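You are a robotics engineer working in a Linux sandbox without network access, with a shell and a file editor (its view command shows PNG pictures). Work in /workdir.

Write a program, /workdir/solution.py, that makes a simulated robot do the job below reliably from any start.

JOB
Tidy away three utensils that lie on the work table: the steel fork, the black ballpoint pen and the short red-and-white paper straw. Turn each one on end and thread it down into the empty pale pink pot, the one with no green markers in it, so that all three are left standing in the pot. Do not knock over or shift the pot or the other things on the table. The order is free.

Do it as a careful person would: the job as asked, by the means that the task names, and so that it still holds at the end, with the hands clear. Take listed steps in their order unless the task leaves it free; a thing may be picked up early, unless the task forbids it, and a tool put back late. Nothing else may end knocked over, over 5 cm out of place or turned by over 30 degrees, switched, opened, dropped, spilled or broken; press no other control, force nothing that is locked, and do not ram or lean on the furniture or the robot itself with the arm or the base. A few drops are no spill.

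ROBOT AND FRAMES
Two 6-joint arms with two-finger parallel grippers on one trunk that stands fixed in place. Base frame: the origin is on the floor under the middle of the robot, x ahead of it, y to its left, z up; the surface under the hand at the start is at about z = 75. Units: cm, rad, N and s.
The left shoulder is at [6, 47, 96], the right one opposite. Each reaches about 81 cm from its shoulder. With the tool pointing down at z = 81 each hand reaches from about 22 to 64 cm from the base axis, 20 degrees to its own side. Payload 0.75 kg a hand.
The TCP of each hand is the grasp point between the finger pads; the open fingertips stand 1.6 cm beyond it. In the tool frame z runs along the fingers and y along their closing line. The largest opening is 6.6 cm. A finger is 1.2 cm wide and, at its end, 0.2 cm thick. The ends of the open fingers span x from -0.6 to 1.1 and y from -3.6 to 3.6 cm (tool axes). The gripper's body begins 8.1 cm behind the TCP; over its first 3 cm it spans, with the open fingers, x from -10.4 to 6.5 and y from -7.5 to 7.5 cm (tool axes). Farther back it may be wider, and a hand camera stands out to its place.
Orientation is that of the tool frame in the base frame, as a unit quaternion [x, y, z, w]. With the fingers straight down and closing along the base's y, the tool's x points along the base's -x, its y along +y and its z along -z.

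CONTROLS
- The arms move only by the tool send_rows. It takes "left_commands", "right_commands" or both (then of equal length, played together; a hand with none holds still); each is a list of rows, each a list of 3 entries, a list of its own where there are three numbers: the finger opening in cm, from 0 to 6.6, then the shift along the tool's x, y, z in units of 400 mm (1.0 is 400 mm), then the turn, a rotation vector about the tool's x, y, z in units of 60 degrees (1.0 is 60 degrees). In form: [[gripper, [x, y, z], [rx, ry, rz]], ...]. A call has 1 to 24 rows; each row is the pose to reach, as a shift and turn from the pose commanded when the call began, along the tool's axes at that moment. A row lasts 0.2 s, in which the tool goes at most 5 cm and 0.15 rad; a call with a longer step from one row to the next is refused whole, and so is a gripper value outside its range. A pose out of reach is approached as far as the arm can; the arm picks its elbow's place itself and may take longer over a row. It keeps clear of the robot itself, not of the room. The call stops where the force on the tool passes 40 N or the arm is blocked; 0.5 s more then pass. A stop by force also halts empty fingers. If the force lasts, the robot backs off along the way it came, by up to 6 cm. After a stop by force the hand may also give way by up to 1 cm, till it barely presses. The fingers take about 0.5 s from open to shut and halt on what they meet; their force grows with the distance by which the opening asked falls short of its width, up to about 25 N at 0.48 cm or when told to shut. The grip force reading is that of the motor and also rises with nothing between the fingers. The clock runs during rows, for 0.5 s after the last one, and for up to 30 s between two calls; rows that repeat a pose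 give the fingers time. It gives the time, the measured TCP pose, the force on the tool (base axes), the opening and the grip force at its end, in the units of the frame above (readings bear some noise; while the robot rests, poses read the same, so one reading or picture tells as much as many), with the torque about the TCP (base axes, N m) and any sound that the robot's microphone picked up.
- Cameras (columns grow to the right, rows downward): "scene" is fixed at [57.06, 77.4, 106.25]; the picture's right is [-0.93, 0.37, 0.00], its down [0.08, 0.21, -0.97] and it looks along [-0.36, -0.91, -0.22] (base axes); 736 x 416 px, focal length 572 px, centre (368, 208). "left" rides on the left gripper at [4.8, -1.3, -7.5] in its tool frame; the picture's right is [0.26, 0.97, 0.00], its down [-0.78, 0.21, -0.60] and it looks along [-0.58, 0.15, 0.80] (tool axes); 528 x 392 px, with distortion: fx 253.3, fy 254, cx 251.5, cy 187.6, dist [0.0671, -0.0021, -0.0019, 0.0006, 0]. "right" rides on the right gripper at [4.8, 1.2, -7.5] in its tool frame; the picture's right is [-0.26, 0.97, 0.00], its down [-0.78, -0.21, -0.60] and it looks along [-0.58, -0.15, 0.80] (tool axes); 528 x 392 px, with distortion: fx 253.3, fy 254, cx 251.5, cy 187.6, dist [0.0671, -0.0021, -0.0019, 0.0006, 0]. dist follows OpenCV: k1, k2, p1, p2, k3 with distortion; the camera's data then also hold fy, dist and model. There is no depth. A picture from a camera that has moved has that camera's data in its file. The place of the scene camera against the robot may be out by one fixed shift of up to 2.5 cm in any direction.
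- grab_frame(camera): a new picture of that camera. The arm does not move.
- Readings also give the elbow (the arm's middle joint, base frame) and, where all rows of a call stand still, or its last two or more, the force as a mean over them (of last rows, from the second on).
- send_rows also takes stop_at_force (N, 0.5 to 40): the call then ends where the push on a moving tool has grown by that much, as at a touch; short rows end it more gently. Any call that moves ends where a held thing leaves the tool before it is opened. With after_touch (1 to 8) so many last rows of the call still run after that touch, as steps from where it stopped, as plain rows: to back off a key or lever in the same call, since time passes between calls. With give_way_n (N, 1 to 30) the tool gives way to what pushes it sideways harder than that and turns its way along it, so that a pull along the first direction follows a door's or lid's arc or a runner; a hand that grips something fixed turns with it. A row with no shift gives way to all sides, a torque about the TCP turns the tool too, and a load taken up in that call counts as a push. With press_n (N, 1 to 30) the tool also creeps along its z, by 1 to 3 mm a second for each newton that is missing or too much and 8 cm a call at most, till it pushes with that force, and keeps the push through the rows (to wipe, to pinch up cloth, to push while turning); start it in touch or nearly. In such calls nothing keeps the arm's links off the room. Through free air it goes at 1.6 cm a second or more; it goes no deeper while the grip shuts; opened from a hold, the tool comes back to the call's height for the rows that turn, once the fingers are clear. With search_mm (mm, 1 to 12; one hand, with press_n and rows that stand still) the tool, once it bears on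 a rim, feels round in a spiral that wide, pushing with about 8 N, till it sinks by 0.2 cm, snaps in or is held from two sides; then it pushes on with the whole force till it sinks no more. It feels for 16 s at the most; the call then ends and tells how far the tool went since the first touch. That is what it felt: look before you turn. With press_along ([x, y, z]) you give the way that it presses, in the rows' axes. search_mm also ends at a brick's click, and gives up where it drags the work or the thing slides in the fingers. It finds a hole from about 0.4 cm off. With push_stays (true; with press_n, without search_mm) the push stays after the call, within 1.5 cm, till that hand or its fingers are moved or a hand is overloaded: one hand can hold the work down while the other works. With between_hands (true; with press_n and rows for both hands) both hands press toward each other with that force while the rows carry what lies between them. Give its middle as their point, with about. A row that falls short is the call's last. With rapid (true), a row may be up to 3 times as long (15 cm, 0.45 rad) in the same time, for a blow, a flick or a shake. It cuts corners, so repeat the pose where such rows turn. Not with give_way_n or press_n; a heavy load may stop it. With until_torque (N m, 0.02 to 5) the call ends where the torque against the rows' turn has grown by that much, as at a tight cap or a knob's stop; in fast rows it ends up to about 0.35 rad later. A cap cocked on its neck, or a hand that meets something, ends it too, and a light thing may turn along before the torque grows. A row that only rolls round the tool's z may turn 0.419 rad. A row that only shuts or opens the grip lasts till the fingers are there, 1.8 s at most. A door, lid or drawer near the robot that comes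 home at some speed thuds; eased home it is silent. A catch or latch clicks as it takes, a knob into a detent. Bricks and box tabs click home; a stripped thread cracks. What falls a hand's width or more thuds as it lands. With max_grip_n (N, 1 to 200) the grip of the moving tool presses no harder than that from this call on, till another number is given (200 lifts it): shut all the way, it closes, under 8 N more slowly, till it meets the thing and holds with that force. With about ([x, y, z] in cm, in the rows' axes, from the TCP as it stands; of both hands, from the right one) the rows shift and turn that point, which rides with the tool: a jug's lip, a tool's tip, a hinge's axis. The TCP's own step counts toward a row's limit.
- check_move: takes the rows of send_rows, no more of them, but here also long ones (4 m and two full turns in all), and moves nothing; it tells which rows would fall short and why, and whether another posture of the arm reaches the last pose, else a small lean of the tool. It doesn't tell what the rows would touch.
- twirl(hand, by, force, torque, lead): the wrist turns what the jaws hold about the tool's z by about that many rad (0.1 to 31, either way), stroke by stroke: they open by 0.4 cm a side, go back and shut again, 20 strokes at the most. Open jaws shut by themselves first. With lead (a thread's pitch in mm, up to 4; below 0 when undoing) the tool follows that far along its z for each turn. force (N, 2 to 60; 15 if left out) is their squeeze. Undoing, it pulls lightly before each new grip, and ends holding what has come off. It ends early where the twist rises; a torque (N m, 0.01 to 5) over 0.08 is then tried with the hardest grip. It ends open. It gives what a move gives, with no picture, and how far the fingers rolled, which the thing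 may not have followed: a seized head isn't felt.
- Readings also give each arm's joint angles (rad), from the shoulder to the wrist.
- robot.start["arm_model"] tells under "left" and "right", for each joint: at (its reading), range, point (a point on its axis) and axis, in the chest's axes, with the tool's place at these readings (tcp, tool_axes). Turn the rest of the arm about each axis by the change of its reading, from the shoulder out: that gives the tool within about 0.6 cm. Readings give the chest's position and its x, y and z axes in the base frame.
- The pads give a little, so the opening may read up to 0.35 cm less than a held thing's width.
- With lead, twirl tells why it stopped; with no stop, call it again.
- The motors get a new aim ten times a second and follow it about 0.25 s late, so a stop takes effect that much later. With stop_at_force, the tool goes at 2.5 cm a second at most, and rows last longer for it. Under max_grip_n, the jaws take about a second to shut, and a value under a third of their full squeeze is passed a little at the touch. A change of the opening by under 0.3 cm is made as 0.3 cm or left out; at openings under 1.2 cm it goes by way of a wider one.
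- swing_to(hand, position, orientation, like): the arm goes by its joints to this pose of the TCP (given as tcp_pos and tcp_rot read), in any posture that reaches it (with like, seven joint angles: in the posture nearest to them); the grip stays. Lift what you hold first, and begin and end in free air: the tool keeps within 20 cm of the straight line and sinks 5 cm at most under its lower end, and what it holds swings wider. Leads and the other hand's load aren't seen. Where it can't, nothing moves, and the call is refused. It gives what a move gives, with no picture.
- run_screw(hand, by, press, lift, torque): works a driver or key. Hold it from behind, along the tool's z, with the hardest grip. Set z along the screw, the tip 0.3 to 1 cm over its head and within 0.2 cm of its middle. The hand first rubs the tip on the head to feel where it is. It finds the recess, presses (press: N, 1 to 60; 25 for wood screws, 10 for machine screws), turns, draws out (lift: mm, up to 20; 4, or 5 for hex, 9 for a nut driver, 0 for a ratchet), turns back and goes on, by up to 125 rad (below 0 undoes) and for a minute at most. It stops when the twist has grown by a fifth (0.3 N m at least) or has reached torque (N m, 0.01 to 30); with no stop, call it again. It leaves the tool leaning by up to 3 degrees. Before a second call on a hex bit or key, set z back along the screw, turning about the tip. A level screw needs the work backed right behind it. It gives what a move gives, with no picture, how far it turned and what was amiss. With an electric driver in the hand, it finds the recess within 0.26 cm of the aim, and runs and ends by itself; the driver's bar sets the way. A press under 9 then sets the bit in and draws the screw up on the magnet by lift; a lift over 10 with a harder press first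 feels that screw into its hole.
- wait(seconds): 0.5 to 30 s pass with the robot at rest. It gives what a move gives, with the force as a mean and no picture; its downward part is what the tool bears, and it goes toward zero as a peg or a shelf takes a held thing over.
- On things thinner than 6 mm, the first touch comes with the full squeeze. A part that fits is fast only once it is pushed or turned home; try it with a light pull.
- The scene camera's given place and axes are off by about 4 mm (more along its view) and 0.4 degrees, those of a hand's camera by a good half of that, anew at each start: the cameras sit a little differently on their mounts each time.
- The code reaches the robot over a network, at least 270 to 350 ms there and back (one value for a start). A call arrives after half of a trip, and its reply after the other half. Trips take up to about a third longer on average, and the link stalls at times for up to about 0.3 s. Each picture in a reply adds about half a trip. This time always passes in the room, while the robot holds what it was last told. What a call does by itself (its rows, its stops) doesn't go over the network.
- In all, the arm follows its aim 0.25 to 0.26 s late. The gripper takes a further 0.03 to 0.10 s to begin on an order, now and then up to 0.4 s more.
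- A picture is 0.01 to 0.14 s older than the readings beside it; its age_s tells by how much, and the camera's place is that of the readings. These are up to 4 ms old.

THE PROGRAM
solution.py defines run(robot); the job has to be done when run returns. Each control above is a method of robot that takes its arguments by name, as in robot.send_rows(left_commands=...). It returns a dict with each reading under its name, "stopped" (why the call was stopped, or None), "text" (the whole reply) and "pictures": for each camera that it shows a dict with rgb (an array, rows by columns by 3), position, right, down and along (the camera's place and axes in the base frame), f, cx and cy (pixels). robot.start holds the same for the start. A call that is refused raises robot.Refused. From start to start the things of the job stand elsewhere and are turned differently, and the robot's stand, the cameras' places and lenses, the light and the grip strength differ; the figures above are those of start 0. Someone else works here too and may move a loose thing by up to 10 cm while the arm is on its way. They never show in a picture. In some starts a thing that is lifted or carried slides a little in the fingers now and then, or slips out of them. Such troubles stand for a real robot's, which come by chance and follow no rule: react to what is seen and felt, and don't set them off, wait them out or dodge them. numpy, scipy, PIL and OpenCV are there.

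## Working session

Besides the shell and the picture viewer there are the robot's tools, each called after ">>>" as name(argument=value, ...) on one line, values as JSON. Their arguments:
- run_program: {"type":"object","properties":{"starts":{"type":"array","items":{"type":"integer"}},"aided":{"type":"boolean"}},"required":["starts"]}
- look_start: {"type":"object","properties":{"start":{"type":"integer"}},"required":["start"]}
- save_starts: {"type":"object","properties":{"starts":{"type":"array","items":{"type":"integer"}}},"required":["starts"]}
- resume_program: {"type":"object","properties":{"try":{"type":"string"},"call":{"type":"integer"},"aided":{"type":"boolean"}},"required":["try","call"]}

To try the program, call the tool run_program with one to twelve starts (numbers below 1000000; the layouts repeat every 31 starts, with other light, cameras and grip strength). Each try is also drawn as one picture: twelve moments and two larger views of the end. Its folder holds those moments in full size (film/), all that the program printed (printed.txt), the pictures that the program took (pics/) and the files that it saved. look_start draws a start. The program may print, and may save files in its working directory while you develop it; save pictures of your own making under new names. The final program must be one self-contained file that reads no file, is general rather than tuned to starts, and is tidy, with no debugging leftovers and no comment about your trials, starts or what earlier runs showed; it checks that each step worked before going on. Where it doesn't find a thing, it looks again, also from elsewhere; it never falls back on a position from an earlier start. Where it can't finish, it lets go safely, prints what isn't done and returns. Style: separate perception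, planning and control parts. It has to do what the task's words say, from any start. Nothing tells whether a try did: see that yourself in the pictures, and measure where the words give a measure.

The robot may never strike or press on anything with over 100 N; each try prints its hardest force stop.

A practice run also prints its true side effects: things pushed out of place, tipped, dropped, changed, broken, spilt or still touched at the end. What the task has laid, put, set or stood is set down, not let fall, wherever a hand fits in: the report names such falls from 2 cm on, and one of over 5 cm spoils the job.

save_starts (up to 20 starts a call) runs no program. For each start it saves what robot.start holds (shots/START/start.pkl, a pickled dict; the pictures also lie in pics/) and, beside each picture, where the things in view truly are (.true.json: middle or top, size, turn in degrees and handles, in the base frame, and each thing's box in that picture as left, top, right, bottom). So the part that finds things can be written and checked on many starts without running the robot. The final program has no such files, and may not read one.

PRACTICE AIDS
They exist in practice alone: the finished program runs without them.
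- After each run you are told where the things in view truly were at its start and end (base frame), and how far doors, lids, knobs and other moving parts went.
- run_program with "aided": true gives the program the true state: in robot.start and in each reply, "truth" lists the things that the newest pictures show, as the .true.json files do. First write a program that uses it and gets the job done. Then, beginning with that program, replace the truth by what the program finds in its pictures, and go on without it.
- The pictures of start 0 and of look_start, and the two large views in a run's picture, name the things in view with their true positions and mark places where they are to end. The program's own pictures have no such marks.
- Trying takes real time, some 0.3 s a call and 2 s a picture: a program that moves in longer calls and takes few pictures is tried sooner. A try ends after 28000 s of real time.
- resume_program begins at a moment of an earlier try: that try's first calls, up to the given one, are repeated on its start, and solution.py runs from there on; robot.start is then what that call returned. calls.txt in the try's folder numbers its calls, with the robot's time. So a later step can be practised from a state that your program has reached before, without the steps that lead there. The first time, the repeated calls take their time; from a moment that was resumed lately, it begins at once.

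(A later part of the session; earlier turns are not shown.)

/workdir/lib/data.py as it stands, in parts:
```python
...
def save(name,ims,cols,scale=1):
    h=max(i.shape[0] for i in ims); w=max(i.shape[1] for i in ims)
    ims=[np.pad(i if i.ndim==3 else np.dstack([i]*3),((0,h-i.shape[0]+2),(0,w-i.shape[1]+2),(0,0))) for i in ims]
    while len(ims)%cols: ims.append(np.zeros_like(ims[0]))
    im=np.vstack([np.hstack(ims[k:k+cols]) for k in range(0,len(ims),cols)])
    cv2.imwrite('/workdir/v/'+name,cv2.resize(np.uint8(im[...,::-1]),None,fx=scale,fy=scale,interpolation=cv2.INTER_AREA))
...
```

```bash
cd /workdir && python - <<'E'
from PIL import Image, ImageDraw
names=['127_right','130_right','150_right','155_right','176_right','178_right','180_right','184_left']
S=Image.new('RGB',(528*3,392*3))
for i,n in enumerate(names):
    im=Image.open(f'runs/040_start340/pics/{n}.png').convert('RGB'); ImageDraw.Draw(im).text((4,4),n,fill=(255,255,0))
    S.paste(im,(528*(i%3),392*(i//3)))
S.save('/tmp/s340.png')
E
ls runs/040_start340/pics | head -60 | tr '\n' ' '; ls runs/040_start340/film; cat exp/dev.py
```

```text
000_left.json 000_left.png 000_right.json 000_right.png 000_scene.json 000_scene.png 007_left.json 007_left.png 009_left.json 009_left.png 012_left.json 012_left.png 015_left.json 015_left.png 017_left.json 017_left.png 020_left.json 020_left.png 024_left.json 024_left.png 028_right.json 028_right.png 031_right.json 031_right.png 033_right.json 033_right.png 036_right.json 036_right.png 038_right.json 038_right.png 041_right.json 041_right.png 045_right.json 045_right.png 048_right.json 048_right.png 051_right.json 051_right.png 055_right.json 055_right.png 073_right.json 073_right.png 081_right.json 081_right.png 085_right.json 085_right.png 089_left.json 089_left.png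 092_left.json 092_left.png 111_left.json 111_left.png 118_left.json 118_left.png 122_left.json 122_left.png 127_right.json 127_right.png 130_right.json 130_right.png 00_0s.png
01_20s.png
02_42s.png
03_61s.png
04_92s.png
05_110s.png
06_138s.png
07_169s.png
08_203s.png
09_241s.png
10_286s.png
11_337s.png


# ---- development harness ----
import pickle, time
np.set_printoptions(suppress=True, linewidth=200, precision=2)
LIMIT=[520]; LOG=[]; NOTES=open('notes.txt','w'); SPY=[None]
TRUE_NAMES={'straw':'paper straw','pen':'ballpoint pen','fork':'fork'}
def note(*a):
    print('%3d'%SPY[0].n,*a,file=NOTES,flush=True)
class Spy:
    def __init__(s,robot): s.robot=robot; s.start=robot.start; s.Refused=robot.Refused; s.truth={}; s.when={}; s.n=0; SPY[0]=s; s.see(robot.start); s.last=None
    def see(s,r):
        for t in r.get('truth') or []:
            if True:
                old=s.truth.get(t['name'])
                s.truth[t['name']]=t; s.when[t['name']]=s.n
                if t['name'] not in ('fork','ballpoint pen','paper straw','pen pot','instruction card','record card','used glove','jigger'): continue
                if old and t['name'] not in TRUE_NAMES.values() and 'centre' in t and np.linalg.norm(np.subtract(old['centre'],t['centre']))>0.25: note('MOVED',t['name'],old['centre'],t['centre'])
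                if old and t['name'] in TRUE_NAMES.values() and max(old['centre'][2],t['centre'][2])<77 and np.linalg.norm(np.subtract(old['centre'],t['centre']))>1.0: note('MOVED',t['name'],old['centre'],t['centre'],old.get('yaw'),t.get('yaw'))
    def __getattr__(s,name):
        def call(**kw):
            r=getattr(s.robot,name)(**kw); s.n+=1; s.see(r); s.last=r
            if name=='grab_frame':
                pic=dict(r['pictures'][kw['camera']])
                LOG.append(dict(n=s.n,cam=kw['camera'],pic=pic,truth=dict(s.truth),when=dict(s.when),gap=getattr(s,'gaps',{}).get(kw['camera'],6.6)))
            elif 'left_finger_gap' in r: s.gaps={k:r[k+'_finger_gap'] for k in SIDES}
            if s.n>LIMIT[0]: raise SystemExit('too long')
            if r.get('stopped'): note(name,'STOPPED',r['stopped'])
            if r.get('sound') or 'sound' in r.get('text','').lower(): note(name,'SOUND',[l for l in r['text'].split('\n') if 'sound' in l.lower()])
            return r
        return call
def brief(t): return t and (t['centre'],t.get('yaw'),t.get('tilt'),t.get('foot_top_z'))
def held(hand,tag):
    s=SPY[0]; cargo=hand.cargo; name=TRUE_NAMES[cargo.kind.name]; t=s.truth.get(name)
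    if LOG: LOG[-1].update(tag=tag,kind=cargo.kind.name,cargo=(cargo.foot,cargo.head))
    if t is None or s.when[name]<s.n: note('  ',tag,'gap',hand.gap); return
    rod=cargo.carried_by(hand.pose)
    note('  ',tag,'gap',hand.gap,'true-pred(tool)',hand.pose.R.T@(np.array(t['centre'])-rod.middle),'tilt',t.get('tilt'),'pred %.0f'%math.degrees(math.asin(-rod.footward[2])),'foot z',t['foot_top_z'][0],'pred %.1f'%rod.foot[2])
def wrap_method(cls,name):
    def deco(f):
        old=getattr(cls,name)
        setattr(cls,name,lambda self,*a,**k: f(old,self,*a,**k))
    return deco
@wrap_method(Hand,'picture')
def _(old,self,search=None):
    v=old(self,search); LOG[-1].update(search=search,tool=(v.tool.p,v.tool.R),camera=(v.camera.p,v.camera.R),view=v if search else None)
    if self.cargo: held(self,'carry')
    return v
STEPS=[]
@wrap_method(Hand,'nudge')
def _(old,self,aim,**k):
    tip=lowest_tip(self.read_pose.R); a=self.read_pose.apply(tip); old(self,aim,**k); STEPS.append(self.read_pose.apply(tip)-a)
@wrap_method(Hand,'touch_down')
def _(old,self,goal,hover):
    STEPS.clear(); r=old(self,goal,hover); tip=lowest_tip(goal.R)
    note('  touch',np.array(STEPS)[:-1,2],'ease' if hover else 'back',STEPS[-1],'F',SPY[0].last[self.side+'_contact_force'],'miss',self.pose.apply(tip)-goal.apply(tip)); return r
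@wrap_method(Hand,'grip')
def _(old,self,opening,**k):
    old(self,opening,**k)
    if opening==0: note('  closed',self.gap)
@wrap_method(Hand,'release')
def _(old,self,*opening):
    if SPY[0].truth: self.picture()
    return old(self,*opening)
@wrap_method(Job,'take')
def _(old,self,grasp):
    note('grasp',grasp.cargo.kind.name,grasp.cargo.kind.curl if grasp.cargo.kind==FORK and grasp.cargo.kind is not FORK else '',grasp.side,'lean %.0f cant %.0f skew %.0f cost %.1f'%(math.degrees(math.asin(-grasp.pose.R[2,0])),math.degrees(math.asin(grasp.pose.R[2,1])),math.degrees(math.asin(np.cross(self.scene.lying[grasp.cargo.kind].footward,grasp.cargo.carried_by(grasp.pose).footward)[2])),grasp.cost)); old(self,grasp)
    if SPY[0].truth: self.hands[grasp.side].picture()
@wrap_method(Job,'lay')
def _(old,self,hand,pose): note('lay',pose.p); old(self,hand,pose)
@wrap_method(Job,'aim')
def _(old,self,hand):
    pose=old(self,hand)
    note('  insert turn %.0f lean %.0f' % (math.degrees(azimuth(pose.R[:, 2])), math.degrees(math.acos(-pose.R[2, 2]))))
    return pose
_fl,_fs,_fp,_pr=find_lying,find_standing,find_pot,presence
def find_lying(kind,views,near=None):
    f=_fl(kind,views,near); t=SPY[0].truth.get(TRUE_NAMES[kind.name]); LOG[-1].update(tag='look',kind=kind.name)
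    note('  lying',kind.name if kind in (PEN,STRAW) or kind is FORK else 'up' if kind.curl[1] else 'edge',np.array([x for x,_ in f[:3]]),f[0][1].middle[:2] if f else None,t and t['centre']); return f
def find_standing(kind,sights):
    f=_fs(kind,sights); LOG[-1].update(tag='inspect'); note('  standing',kind.name,'%.2f'%f[0],f[1].middle,brief(SPY[0].truth.get(TRUE_NAMES[kind.name]))); return f
_fb=find_bridging
def find_bridging(kind,sights):
    f=_fb(kind,sights); note('  standing','bridge','%.2f'%f[0],f[1].middle,brief(SPY[0].truth.get(TRUE_NAMES[kind.name]))); return f
def find_pot(views,near=None):
    f=_fp(views,near); t=SPY[0].truth.get('pen pot'); note('  pot',np.array([x for x,_ in f]),f[0][1][:2] if f else None,t and t['centre']); return f
def presence(rod,view):
    f=_pr(rod,view); LOG[-1].update(tag='above',kind=rod.kind.name); note('  presence %.2f'%f); return f
MAIN=[lambda robot: Job(robot).run()]
def run(robot):
    robot=Spy(robot)
    try: MAIN[0](robot)
    finally:
        for e in LOG:
            v=e.pop('view',None)
            if v is not None: e.update(tool=(v.tool.p,v.tool.R),camera=(v.camera.p,v.camera.R))
        start={k:v for k,v in robot.start.items()}
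        pickle.dump(LOG,open('log.pkl','wb')); pickle.dump(start,open('start.pkl','wb'))
```

View /tmp/s340.png

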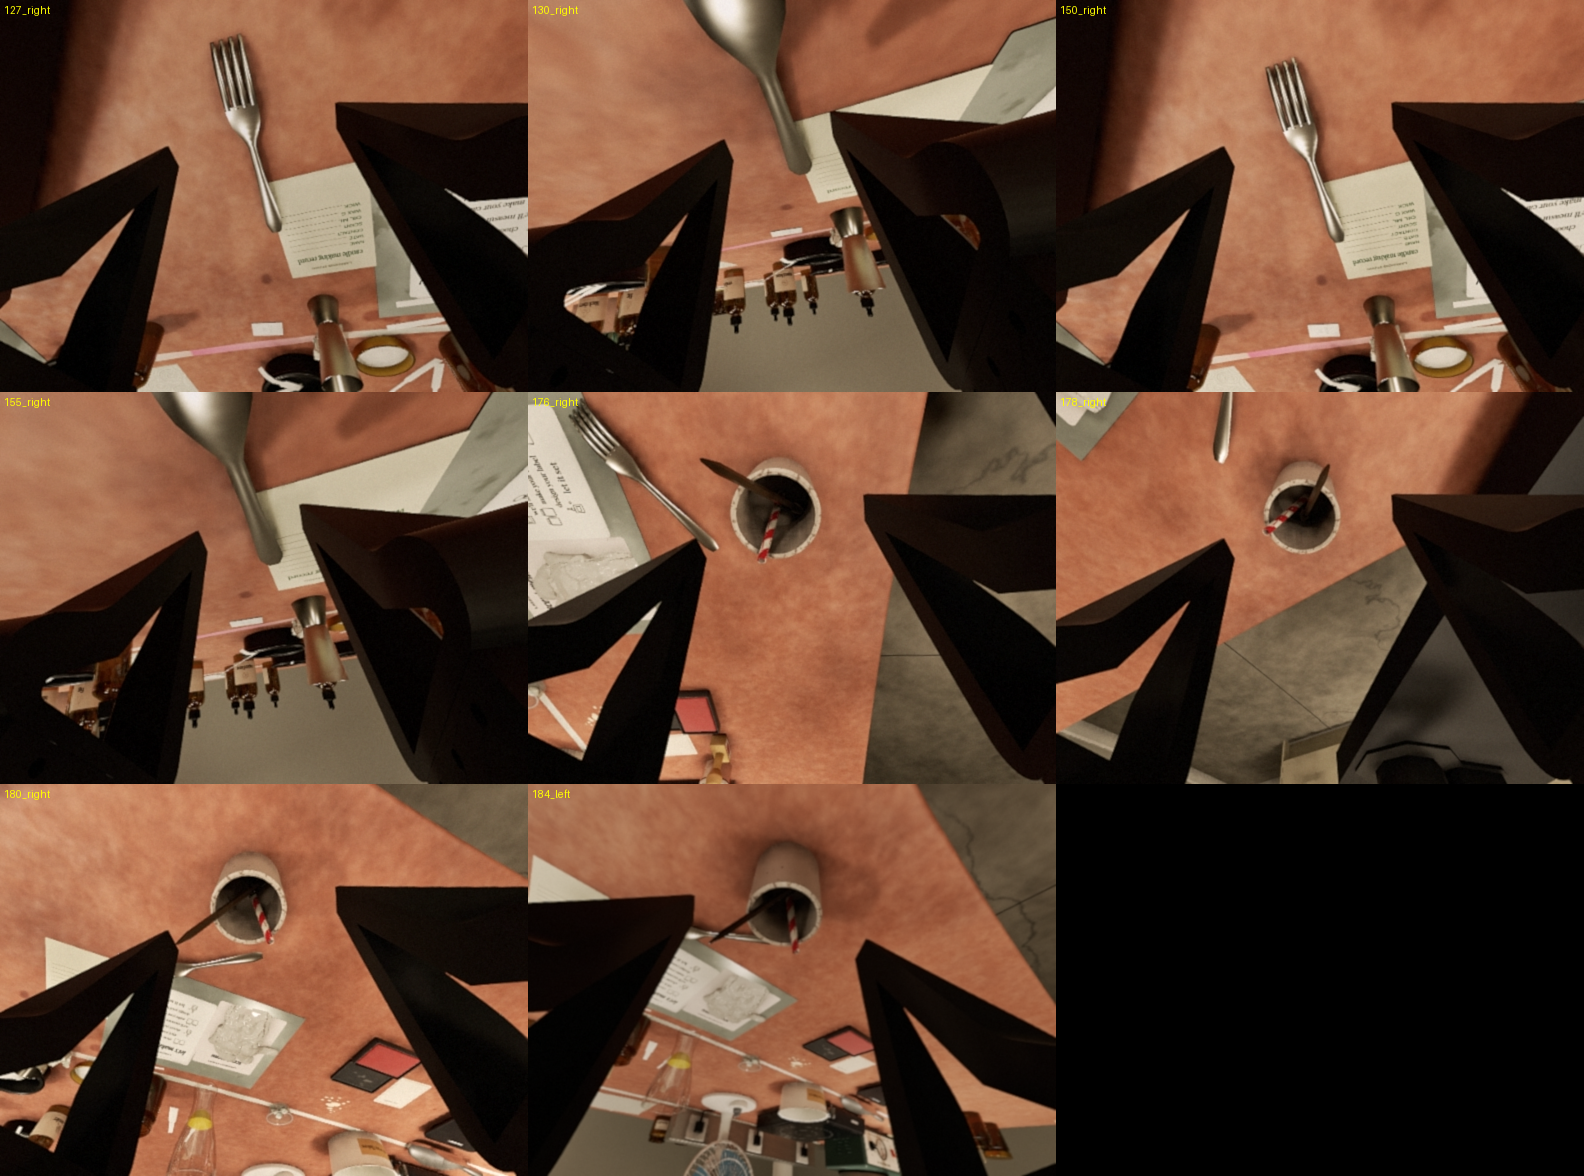

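```bash
cd /workdir && cat src/c_find.py
```

```text
# ============================================================================
# Perception: finding things
# ============================================================================

LIGHT, WARMTH, CRIMSON = range(3)
EDGE_IN, EDGE_OUT = 0.22, 0.34      # how far inside and outside an outline its tones are compared
WORKSPACE = ((PLINTH_FRONT_X - 4, -62), (74, 62))
SEARCH_STEPS = np.array(list(itertools.product(np.linspace(-1.5, 1.5, 7), *[np.linspace(-0.5, 0.5, 7)] * 2)))
LIKELY, SURE = 0.35, 0.62           # fits that are worth a closer look, and that settle it
BACKED, PROVEN = 0.42, 0.5          # fits, shared by two views of the pot, that bear out a guess or need none


def ramp(value, start, end):
    return np.clip((value - start) / (end - start), 0, 1)


def mean_seen(values, credit=0.0):
    """Mean along the last axis; a hidden value (NaN) counts as that share of the mean of the others."""
    hidden = np.isnan(values).mean(axis=-1)
    return np.nan_to_num(values).mean(axis=-1) * (1 + credit * hidden / np.maximum(1 - hidden, 0.4))


def top_view(views, grid, z):
    """Median of the views' tones as seen from above on a level plane; NaN where none sees it."""
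    layers = []
    for view in views:
        flat, valid = view.rectify(view.tones, grid, z)
        layers.append(np.where(valid[..., None], flat, np.nan))
    layers = np.sort(layers, axis=0)
    count = np.isfinite(layers).sum(axis=0, keepdims=True)
    return sum(np.take_along_axis(layers, k, axis=0)[0] for k in (np.maximum(count - 1, 0) // 2, count // 2)) / 2


def find_clutter(views):
    """Two masks over TableMap.AREA, thin things aside: where there is no bare table, and
    where something dark stands that may be tall."""
    top = top_view(views, TableMap.AREA, TABLE_Z + 0.5)
    step = top - np.median(top[top[..., WARMTH] > np.nanmedian(top[..., WARMTH]) - 0.1], axis=0)
    bare = ((step > (-0.9, -0.22, -0.2)) & (step < (0.6, 0.4, 0.3))).all(axis=-1)
    block = np.ones((3, 3), np.uint8)
    covered = cv2.dilate(cv2.morphologyEx(np.uint8(~bare), cv2.MORPH_OPEN, block), block)
    cross = cv2.getStructuringElement(cv2.MORPH_CROSS, (3, 3))
    dark, black = (cv2.morphologyEx(np.uint8(step[..., LIGHT] < level), cv2.MORPH_OPEN, cross)
                   for level in (-0.28, -0.8))
    patches = cv2.connectedComponents(dark)[1]
    shade_or_floor = np.isin(patches, patches[:, :2])
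    off_plinth = TableMap.AREA.mesh()[0] > PLINTH_FRONT_X + 5
    return covered > 0, np.where(shade_or_floor, (black > 0) & off_plinth, dark > 0)


# ---- utensils ----

def edge_evidence(kind, inner, outer):
    """How much the tones on either side of an edge speak for the outline of that utensil."""
    step = inner - outer
    if kind is STRAW:
        return 2 * ramp(step[..., CRIMSON], 0.12, 0.5)      # only half of its length is red
    table_or_paper = np.maximum(ramp(outer[..., WARMTH], 0.3, 0.45), ramp(outer[..., LIGHT], 4.5, 4.8))
    greyer = ramp(-step[..., WARMTH], 0.05, 0.25)
    if kind is PEN:
        darker = ramp(-step[..., LIGHT], 0.1, 0.55) * ramp(inner[..., LIGHT], 4.9, 4.5)
        return np.maximum(darker, 0.5 * greyer) * table_or_paper
    if kind.on_edge:                                        # it mirrors the table
        return np.maximum(ramp(-step[..., LIGHT], 0.04, 0.22), ramp(step[..., WARMTH], 0.04, 0.18)) * table_or_paper
    shaded = ramp(np.abs(step[..., LIGHT]), 0.06, 0.26)
    return np.maximum(greyer, 0.8 * shaded) * ramp(inner[..., WARMTH], 0.8, 0.6) * table_or_paper


def outline_evidence(kind, view, feet, heads, start=0.0, lying=True):
    """Edge evidence by side, place and station, from `start` to the head, for many places of a utensil."""
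    at = np.linspace(start + 0.2, kind.length - 0.2, 36)
    axis = (heads - feet)[:, None] / kind.length
    offsets = (kind.rise(at) - kind.rise(0))[:, None] * UP + kind.bow(at)[:, None] * np.cross(UP, axis)
    centres = feet[:, None] + at[:, None] * axis + lying * offsets
    across = np.cross(axis, UP if lying and kind.curl[1] else centres - view.camera.p)
    across /= np.linalg.norm(across, axis=-1, keepdims=True)
    half = kind.half_width(at)[:, None]
    if lying and kind.on_edge:
        half = half * np.hypot(across[..., 2:], 0.5)        # its shadow widens it
    return np.array([edge_evidence(kind, view.sample(view.tones, centres + np.maximum(half - EDGE_IN, 0) * way),
                                   view.sample(view.tones, centres + (half + EDGE_OUT) * way))
                     for way in (across, -across)])


def outline_fit(kind, view, feet, heads, **options):
    """How well each place fits a view: both edges have to show, in each third of the length."""
    sides = mean_seen(outline_evidence(kind, view, feet, heads, **options).reshape(2, len(feet), 3, -1), 0.85)
    return np.mean(np.sqrt(0.7 * sides.min(axis=0) + 0.3 * sides.max(axis=0)), axis=-1) ** 2


def displaced(rod, steps):
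    """Feet and heads of a lying rod after steps (along it, foot sideways, head sideways)."""
    along = -rod.footward
    left = np.cross(UP, along)
    return (rod.foot + steps[:, :1] * along + steps[:, 1:2] * left,
            rod.head + steps[:, :1] * along + steps[:, 2:] * left)


def overrun(kind, view, feet, heads):
    """How much the outline seems to go on beyond the ends of each lying place."""
    beyond = np.array([0.3, 0.6, 1.0, 1.6, 2.4])[:, None]
    axis = (heads - feet)[:, None] / kind.length
    across = np.cross(UP, axis) * (2 * kind.radius + 0.2)
    total = 0
    for centres in (feet[:, None] - beyond * axis, heads[:, None] + beyond * axis):
        inner, *outers = (view.sample(view.tones, centres + way * across) for way in (0, 1, -1))
        total = total + mean_seen(np.minimum(*(edge_evidence(kind, inner, outer) for outer in outers))) / 2
    return total


def rough_places(kind, top, grid, count=8):
    """The likeliest (middle, azimuth of the head) of a utensil in a top view."""
    along, lateral = 0.6, (EDGE_IN + EDGE_OUT) / 3
    at = np.arange(0.3, kind.length, along)
    share, stride = (0.5, 7) if kind.on_edge else (1, 3)        # on edge, it merges with its shadow
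    rows = np.rint((share * kind.half_width(at) - EDGE_IN).clip(0) / lateral).astype(int)
    kernel = np.zeros((2 * rows.max() + 1, len(at)), np.float32)
    kernel[rows.max() + rows, np.arange(len(at))] = 1 / len(at)
    reach = grid.cell * np.hypot(*grid.size) / 2
    centre = grid.places(np.array(grid.size) / 2)
    lattice = np.stack(np.meshgrid(np.arange(-reach, reach, along), np.arange(-reach, reach, lateral)), axis=-1)
    found = []
    for angle in np.radians(np.arange(0, 180, 3)):
        places = centre + lattice @ rot_z(angle)[:2, :2].T
        cells = np.float32(grid.cells(places))
        turned = cv2.remap(top, cells[..., 0], cells[..., 1], cv2.INTER_LINEAR, borderValue=(np.nan,) * 3)
        edges = [np.nan_to_num(edge_evidence(kind, turned, np.roll(turned, shift, axis=0)))
                 for shift in (-stride, stride)]
        for way in (1, -1):
            scores = np.minimum(cv2.filter2D(edges[0], -1, kernel[:, ::way]),
                                cv2.filter2D(edges[1], -1, kernel[::-1, ::way]))
            for _ in range(2):
                _, score, _, (column, row) = cv2.minMaxLoc(scores)
                found.append((score, places[row, column], angle + (way < 0) * math.pi))
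                scores[max(row - 15, 0):row + 15, max(column - 15, 0):column + 15] = 0
    chosen = []
    for score, middle, angle in sorted(found, key=lambda entry: -entry[0]):
        if score > 0.2 and all(np.linalg.norm(middle - other) > 4 or abs(wrap(angle - turn)) > 0.5
                               for other, turn in chosen):
            chosen.append((middle, angle))
    return chosen[:count]


def refine_lying(rod, views):
    """The best-fitting place near a rough one, as (fit, rod)."""
    kind, line = rod.kind, rod.points()
    views = sorted(views, key=lambda view: -view.sees(line).mean() ** 4 / np.linalg.norm(view.camera.p - rod.middle))
    views = [view for view in views[:2] if view.sees(line).mean() > 0.9] or views[:1]
    for scale in (1.0, 0.45, 0.2):
        feet, heads = displaced(rod, scale * SEARCH_STEPS)
        fits = np.mean([outline_fit(kind, view, feet, heads) * (1 - 0.6 * overrun(kind, view, feet, heads))
                        for view in views], axis=0)
        weights = np.exp((fits - fits.max()) / 0.01)
        foot, head = (np.average(ends, axis=0, weights=weights) for ends in (feet, heads))
        rod = Rod.lying(kind, (foot + head) / 2, azimuth(head - foot))
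    if kind is STRAW:
        rod = rod.shifted(stripe_centre(views[0], rod) * rod.footward)
    return fits.max() * (0.87 if kind.on_edge else 1), rod       # a plain dark line proves less


def stripe_centre(view, rod, step=0.05):
    """How far footward of the rod's middle that of the straw is, from where its stripes are cut off."""
    at = np.arange(-STRAW.length / 2 - 1.5, STRAW.length / 2 + 1.5, step)
    crimson = view.sample(view.tones, (rod.middle + at[:, None] * rod.footward)[None])[0, :, CRIMSON]
    if not np.isfinite(crimson).all():
        return 0.0
    red = ramp(crimson, *np.percentile(crimson, [30, 85]) + [0, 1e-3])
    wave = np.exp(2j * math.pi * at / STRIPE_PITCH)
    stripes = (wave * np.conj(red @ wave)).real > 0
    gain = np.convolve(stripes * (2 * red - 1), np.ones(round(STRAW.length / step)), "valid")
    best = np.flatnonzero(gain > gain.max() - 1.0)
    return (best.mean() - (len(gain) - 1) / 2) * step


def find_lying(kind, views, near=None):
    """Sightings (fit, rod) of a utensil on the table, anywhere or close to a point; the best first."""
    grid = Grid(*WORKSPACE, 0.2) if near is None else Grid.around(near, 11 + kind.length / 2, 0.15)
    top = top_view(views, grid, SURFACE_Z + kind.rise(kind.length / 2))
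    if kind.on_edge:
        top[grid.mesh()[0] < PLINTH_FRONT_X + 3] = np.nan       # the plinth's edge looks much like it
    sightings = [refine_lying(Rod.lying(kind, *place), views) for place in rough_places(kind, top, grid)]
    return sorted((entry for entry in sightings if entry[0] > LIKELY), key=lambda entry: -entry[0])


def presence(rod, view):
    """How well the part of a lying rod's place that a view shows still holds it."""
    fits = []
    for way in [rod, rod.reversed()][:1 + rod.kind.reversible]:
        feet, heads = displaced(way, SEARCH_STEPS * [0.5, 1.2, 1.2])
        thirds = outline_evidence(rod.kind, view, feet, heads).reshape(2, len(feet), 3, -1)
        thirds = np.concatenate(thirds, axis=-1)
        worst = np.where(np.isnan(thirds).mean(axis=-1) < 0.6, mean_seen(thirds, 1.0), 1.0).min(axis=-1)
        whole = mean_seen(thirds.reshape(len(feet), -1), 1.0)
        fits.append(np.minimum(worst, whole) - overrun(rod.kind, view, feet, heads))
    return np.max(fits)


def stances(kind):
    """Feet and heads, from the middle of the rim, of a utensil that leans on that or stands upright."""
    def floor(spacing):
        return np.array([(x, y, POT_FLOOR_Z - POT_RIM_Z) for x, y in itertools.product(
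            np.arange(-3, 3.1, spacing), repeat=2) if math.hypot(x, y) < POT_BORE - 0.6])

    spots = floor(0.5)
    rests = [(POT_BORE - 0.4) * heading(angle) for angle in np.radians(np.arange(0, 360, 3))]
    spots, rests = np.repeat(spots, len(rests), axis=0), np.tile(rests, (len(spots), 1))
    axes = (rests - spots) / np.linalg.norm(rests - spots, axis=1, keepdims=True)
    leaning = np.sum(axes * rests, axis=1) > 0.7
    feet, heads = spots[leaning], (spots + kind.length * axes)[leaning]
    if kind is STRAW:
        feet, heads = np.vstack([feet, floor(0.2)]), np.vstack([heads, floor(0.2) + kind.length * UP])
    return feet, heads


def find_standing(kind, sights):
    """The best sighting (fit, rod) of a utensil in the pot that two sights agree on.

    A sight is a view with the pot's place in it.
    """
    feet, heads = stances(kind)
    start = 3.0 if kind is STRAW else 10.0
    votes = []
    for view, pot in sights:
        rays = pot + heads - view.camera.p
        broadside = np.linalg.norm(np.cross(heads - feet, rays), axis=1) / np.linalg.norm(rays, axis=1) / kind.length
        fits = outline_fit(kind, view, pot + feet, pot + heads, start=start, lying=False)
        votes.append(ramp(broadside, 0.1, 0.35) * np.array([fits, np.ones_like(fits)]))
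    pairs = [first + second for first, second in itertools.combinations(votes, 2)]
    fits = np.max([total / np.maximum(weight, 1) for total, weight in pairs], axis=0)
    return fits.max(), Rod(kind, feet[fits.argmax()], heads[fits.argmax()]).shifted(sights[-1][1])


def find_bridging(kind, sights):
    """The best sighting (fit, rod) of a utensil that lies across the pot's rim, by its two free ends."""
    kind = FORK_ON_RIM if kind == FORK else kind
    angles, ahead, aside = (values.reshape(-1, 1) for values in np.meshgrid(
        np.radians(np.arange(0, 360, 3)), np.arange(-2, 2.1), np.arange(-3, 3.1, 0.25)))
    axes = np.hstack([np.cos(angles), np.sin(angles), 0 * angles])
    feet = (ahead - kind.length / 2) * axes + aside * np.cross(UP, axes) + kind.rise(0) * UP
    heads = feet + kind.length * axes
    ends = []
    for view, pot in sights:
        edges = outline_evidence(kind, view, pot + feet, pot + heads).min(axis=0)
        ends.append([mean_seen(edges[:, :7], 0.85), mean_seen(edges[:, -7:], 0.85)])
    fits = np.mean(ends, axis=0).min(axis=0)
    return fits.max(), Rod(kind, feet[fits.argmax()], heads[fits.argmax()]).shifted(sights[-1][1])


# ---- the pot ----

def rim_fit(view, grid):
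    """For each cell, how much the view shows the pot's pale rim centred there."""
    margin = math.ceil(4.3 / grid.cell)
    wide = Grid(grid.places((-margin, -margin)), grid.places(np.add(grid.size, margin)), grid.cell)
    flat, valid = view.rectify(view.tones, wide, POT_RIM_Z, slant=2.0)
    pale = np.where(valid, flat[..., LIGHT] - 0.4 * flat[..., WARMTH], np.nan)
    middle = (POT_RADIUS + POT_BORE) / 2
    votes = []
    for angle in np.linspace(0, 2 * math.pi, 32, endpoint=False):
        inner, rim, outer = (cv2.getRectSubPix(pale, grid.size, tuple(
            (np.array(wide.size) - 1) / 2 + radius * heading(angle)[:2] / grid.cell))
            for radius in (middle - 0.55, middle, middle + 0.55))
        votes.append(np.sqrt(ramp(rim - inner, 0.02, 0.25) * (0.2 + 0.8 * ramp(rim - outer, 0.0, 0.25))))
    return mean_seen(np.stack(votes, axis=-1), 0.5)


def green_share(view, centre):
    """Share of green in and over a pot's mouth."""
    flat, valid = view.rectify(view.tones, Grid.around(centre, 5, 0.2), POT_RIM_Z, slant=2.0)
    return np.mean(valid & (flat[..., CRIMSON] < -0.7) & (flat[..., WARMTH] < 0.2))


def find_pot(views, near=None):
    """Sightings (fit, middle of the rim) of a pot without green markers; the best first."""
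    grid = Grid(*WORKSPACE, 0.25) if near is None else Grid.around(near, 12, 0.2)
    fits = np.array([rim_fit(view, grid) for view in views])
    sightings = []
    for _ in range(3):
        index, row, column = np.unravel_index(fits.argmax(), fits.shape)
        fits[:, max(row - 12, 0):row + 12, max(column - 12, 0):column + 12] = 0
        fine = Grid.around(grid.places((column, row)), 0.5, 0.06)
        close = rim_fit(views[index], fine)
        weights = np.exp((close - close.max()) / 0.03)
        centre = np.array([np.average(axis, weights=weights) for axis in fine.mesh()] + [POT_RIM_Z])
        if close.max() > LIKELY and green_share(views[index], centre) < 0.01:
            sightings.append((close.max(), centre))
    return sorted(sightings, key=lambda entry: -entry[0])
```

```bash
cd /workdir && cat src/a_head.py
```

```text
"""Stand the paper straw, the ballpoint pen and the fork in the empty pot.

Parts: geometry, perception (table map, finders), planning (clearance, grasps,
insertions, routes), control (hands) and the job that ties them together.
Lengths are in cm, angles in rad and places in the base frame unless said otherwise.
"""
import functools
import itertools
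import math
from dataclasses import dataclass, field, replace

import cv2
import numpy as np
from scipy.optimize import least_squares
from scipy.spatial.transform import Rotation

SIDES = ("left", "right")
TABLE_Z = 75.0
SURFACE_Z = TABLE_Z + 0.1       # between the bare table and the cards on it
CLUTTER_Z = TABLE_Z + 3.4       # top of the low things that lie about
TALL_Z = TABLE_Z + 12           # and of the cups and bottles within reach
UP = np.array([0.0, 0.0, 1.0])
rad = math.radians

POT_RADIUS = 3.75
POT_BORE = 3.25
POT_RIM_Z = TABLE_Z + 8.8
POT_FLOOR_Z = TABLE_Z + 0.7

PLINTH_FRONT_X = 18.2
PLINTH_BOTTOM_Z = 77.0
PLINTH_TOP_Z = 83.3
COLUMNS = ((0, 0, 4), (4, 47, 9), (4, -47, 9))    # x, y and radius of the pole and the arms' bases

OPEN = 6.6
FINGERTIP = np.array([0.85, 0.0, 1.6])    # tool frame: the tip's corner on the camera's side


@dataclass(frozen=True, eq=False)
class Kind:
    """A utensil's measures and the way it rests. Its foot is the end that goes into the pot.

    Kinds of one name are equal: they are the same utensil, resting on another side.
    """
    name: str
    profile: tuple          # (distance from the foot, half width, curl away from its axis)
    rest: tuple             # height of the axis at the foot, and its slope
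    hold: float             # from the foot to the grip
    gaps: tuple             # finger gaps that mean it is held, by its edges or its faces
    squeeze: float          # N
    opening: float          # finger gap for the approach
    stiffness: float        # reluctance to let the closing fingers turn it
    curl: tuple = (0, 0)    # the way it curls: to its left, and up

    def __eq__(self, other):
        return isinstance(other, Kind) and self.name == other.name

    def __hash__(self):
        return hash(self.name)

    @property
    def length(self):
        return self.profile[-1][0]

    @property
    def radius(self):
        """Half the width of the part that enters the pot."""
        return max(half for at, half, _ in self.profile if at < POT_RIM_Z - POT_FLOOR_Z)

    @property
    def reversible(self):
        return not any(self.curl)

    @property
    def on_edge(self):
        return self.curl[0] != 0

    @property
    def release(self):
        """Finger gap for letting go."""
        return round(2 * self.half_width(self.hold) + 1.85, 1)

    def half_width(self, at):
        return np.interp(at, *np.array(self.profile).T[:2])

    def bow(self, at):
        return self.curl[0] * np.interp(at, *np.array(self.profile).T[::2])

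    def rise(self, at):
        return self.rest[0] + self.rest[1] * at + self.curl[1] * np.interp(at, *np.array(self.profile).T[::2])


STRAW = Kind("straw", ((0, 0.35, 0), (10.2, 0.35, 0)),
             rest=(0.35, 0), hold=8.6, gaps=(0.3, 1.1), squeeze=8, opening=3.0, stiffness=1.0)
PEN = Kind("pen", ((0, 0.1, 0), (1.3, 0.4, 0), (12.5, 0.4, 0), (12.8, 0.46, 0), (15.5, 0.33, 0)),
           rest=(0.42, 0), hold=9.2, gaps=(0.3, 1.3), squeeze=200, opening=3.0, stiffness=1.5)
FORK = Kind("fork", ((0, 0.3, 0), (0.7, 0.6, 0), (1.7, 0.77, 0), (5, 0.55, 0), (8, 0.38, 0), (10, 0.33, 0),
                     (11, 0.65, 0), (12, 1.15, 0.04), (13, 1.3, 0.06), (15, 1.3, 0.2), (16.5, 1.17, 0.62),
                     (18.2, 1.0, 1.41)),
            rest=(0.15, 0.083), hold=9.0, gaps=(0.02, 2.9), squeeze=200, opening=4.0, stiffness=5.0, curl=(0, -1))
FALLEN_FORKS = (replace(FORK, rest=(0.1, 0), hold=16.3, opening=4.8, curl=(0, 1)),    # only the tines are off the table
                replace(FORK, rest=(0.7, 0.043), opening=4.8, curl=(1, 0)),
                replace(FORK, rest=(0.7, 0.043), opening=4.8, curl=(-1, 0)))
FORK_ON_RIM = replace(FORK, rest=(0.9, -0.05))
STRIPE_PITCH = 2.75         # of the straw's red helix


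# ============================================================================
# Geometry
# ============================================================================

def unit(v):
    v = np.asarray(v, float)
    return v / np.linalg.norm(v)


def heading(angle):
    return np.array([math.cos(angle), math.sin(angle), 0.0])


def azimuth(v):
    return math.atan2(v[1], v[0])


def wrap(angle):
    return (angle + math.pi) % (2 * math.pi) - math.pi


def rot(vector):
    return cv2.Rodrigues(np.array(vector, float))[0]


def rotvec(matrix):
    return Rotation.from_matrix(matrix).as_rotvec()


def rot_x(a):
    c, s = math.cos(a), math.sin(a)
    return np.array([[1, 0, 0], [0, c, -s], [0, s, c]])


def rot_y(a):
    c, s = math.cos(a), math.sin(a)
    return np.array([[c, 0, s], [0, 1, 0], [-s, 0, c]])


def rot_z(a):
    c, s = math.cos(a), math.sin(a)
    return np.array([[c, -s, 0], [s, c, 0], [0, 0, 1]])


def tool_axes(facing, lean, cant=0.0):
    """Fingers down, the camera looking toward `facing`; `lean` tips the fingers that way, `cant` to its left."""
    return rot_z(facing) @ rot_x(cant) @ rot_y(-lean) @ np.diag([-1.0, 1.0, -1.0])


def lowest_tip(axes):
    """The lower corner of the fingertips, in the tool frame, for a tool that is turned so."""
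    return FINGERTIP * [axes[2, 0] < 0, 1, 1]


@dataclass
class Pose:
    p: np.ndarray
    R: np.ndarray

    def apply(self, points):
        return np.asarray(points, float) @ self.R.T + self.p

    def local(self, points):
        return (np.asarray(points, float) - self.p) @ self.R

    def then(self, other):
        return Pose(self.apply(other.p), self.R @ other.R)

    def inverse(self):
        return Pose(-self.p @ self.R, self.R.T)

    def shifted(self, by):
        return Pose(self.p + by, self.R)

    def toward(self, other, share):
        turn = rotvec(self.R.T @ other.R)
        return Pose(self.p + share * (other.p - self.p), self.R @ rot(share * turn))

    def apart(self, other):
        """Distance and angle to another pose."""
        cosine = (np.sum(self.R * other.R) - 1) / 2
        return np.linalg.norm(other.p - self.p), math.acos(min(1.0, max(-1.0, cosine)))


@dataclass
class Rod:
    """A utensil's place, in the base frame or, when held, in the tool frame."""
    kind: Kind
    foot: np.ndarray
    head: np.ndarray

    @classmethod
    def lying(cls, kind, middle, angle):
        """On the table, its head toward that azimuth."""
        middle = np.array([middle[0], middle[1], SURFACE_Z + kind.rise(0)])
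        return cls(kind, middle - heading(angle) * kind.length / 2, middle + heading(angle) * kind.length / 2)

    @property
    def middle(self):
        return (self.foot + self.head) / 2

    @property
    def footward(self):
        return unit(self.foot - self.head)

    def points(self, count=12):
        return np.linspace(self.foot, self.head, count)

    def on_table(self):
        """Laid flat below where it is."""
        return Rod.lying(self.kind, self.middle, azimuth(self.head - self.foot))

    def reversed(self):
        return Rod(self.kind, self.head, self.foot)

    def shifted(self, by):
        return Rod(self.kind, self.foot + by, self.head + by)

    def carried_by(self, pose):
        return Rod(self.kind, pose.apply(self.foot), pose.apply(self.head))

    def distance(self, points):
        """From points to its axis."""
        span = self.head - self.foot
        share = np.clip((points - self.foot) @ span / (span @ span), 0, 1)
        return np.linalg.norm(points - self.foot - share[..., None] * span, axis=-1)


class Kinematics:
    """Closed-form model of one arm, elbow up. Joint vectors have six entries."""

    LINK_TO_TOOL = np.array([[0.0, 0, 1], [0, 1, 0], [-1, 0, 0]])
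    JOINTS = [0, 1, 3, 4, 5, 6]

    def __init__(self, start, side):
        model = start["arm_model"][side]
        points = np.array(model["point"])
        at = np.array(model["at"])[self.JOINTS]
        self.low, self.high = np.array(model["range"])[self.JOINTS].T
        self.low[4] = 0.15          # a straighter wrist could turn over
        self.sense = model["axis"][0][2]
        self.shoulder = points[1] + start["chest position"]
        upper, fore = points[3] - points[1], points[5] - points[3]
        self.upper, self.fore = np.linalg.norm(upper), np.linalg.norm(fore)
        self.hand = np.linalg.norm(model["tcp"] - points[5])
        out = heading(self.sense * at[0])
        self.upper_zero = math.atan2(upper @ out, upper[2]) - at[1]
        self.fore_zero = math.atan2(-fore[2], fore @ out) - at[1] - at[2]

    def links(self, q):
        """Elbow, wrist and tool pose."""
        waist = rot_z(self.sense * q[0])
        rise, dip = q[1] + self.upper_zero, q[1] + q[2] + self.fore_zero
        elbow = self.shoulder + waist @ [math.sin(rise), 0, math.cos(rise)] * self.upper
        wrist = elbow + waist @ [math.cos(dip), 0, -math.sin(dip)] * self.fore
        axes = (waist @ rot_y(dip) @ rot_x(self.sense * q[3]) @ rot_y(q[4])
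                @ rot_x(self.sense * q[5]) @ self.LINK_TO_TOOL)
        return elbow, wrist, Pose(wrist + self.hand * axes[:, 2], axes)

    def pose(self, q):
        return self.links(q)[2]

    def stretch(self, pose):
        """How far the wrist is short of the arm's full reach."""
        wrist = pose.p - self.hand * pose.R[:, 2] - self.shoulder
        return self.upper + self.fore - np.linalg.norm(wrist)

    def joints(self, pose):
        """Joint angles for a pose, limits aside; beyond reach, those of the stretched arm."""
        wrist = pose.p - self.hand * pose.R[:, 2] - self.shoulder
        waist, out = azimuth(wrist), math.hypot(wrist[0], wrist[1])
        span = np.linalg.norm(wrist)
        cosine = (self.upper ** 2 + span ** 2 - self.fore ** 2) / (2 * self.upper * span)
        rise = math.atan2(out, wrist[2]) - math.acos(min(1.0, cosine))
        dip = math.atan2(self.upper * math.cos(rise) - wrist[2], out - self.upper * math.sin(rise))
        rest = (rot_z(waist) @ rot_y(dip)).T @ pose.R @ self.LINK_TO_TOOL.T
        shoulder = rise - self.upper_zero
        return np.array([self.sense * waist, shoulder, dip - self.fore_zero - shoulder,
                         self.sense * math.atan2(rest[1, 0], -rest[2, 0]),
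                         math.acos(min(1.0, max(-1.0, rest[0, 0]))),
                         self.sense * math.atan2(rest[0, 1], rest[0, 2])])

    def slack(self, q):
        """Least distance of the joints from their limits and from a straight elbow."""
        return min((q - self.low).min(), (self.high - q).min(), q[2] - 0.42)
```

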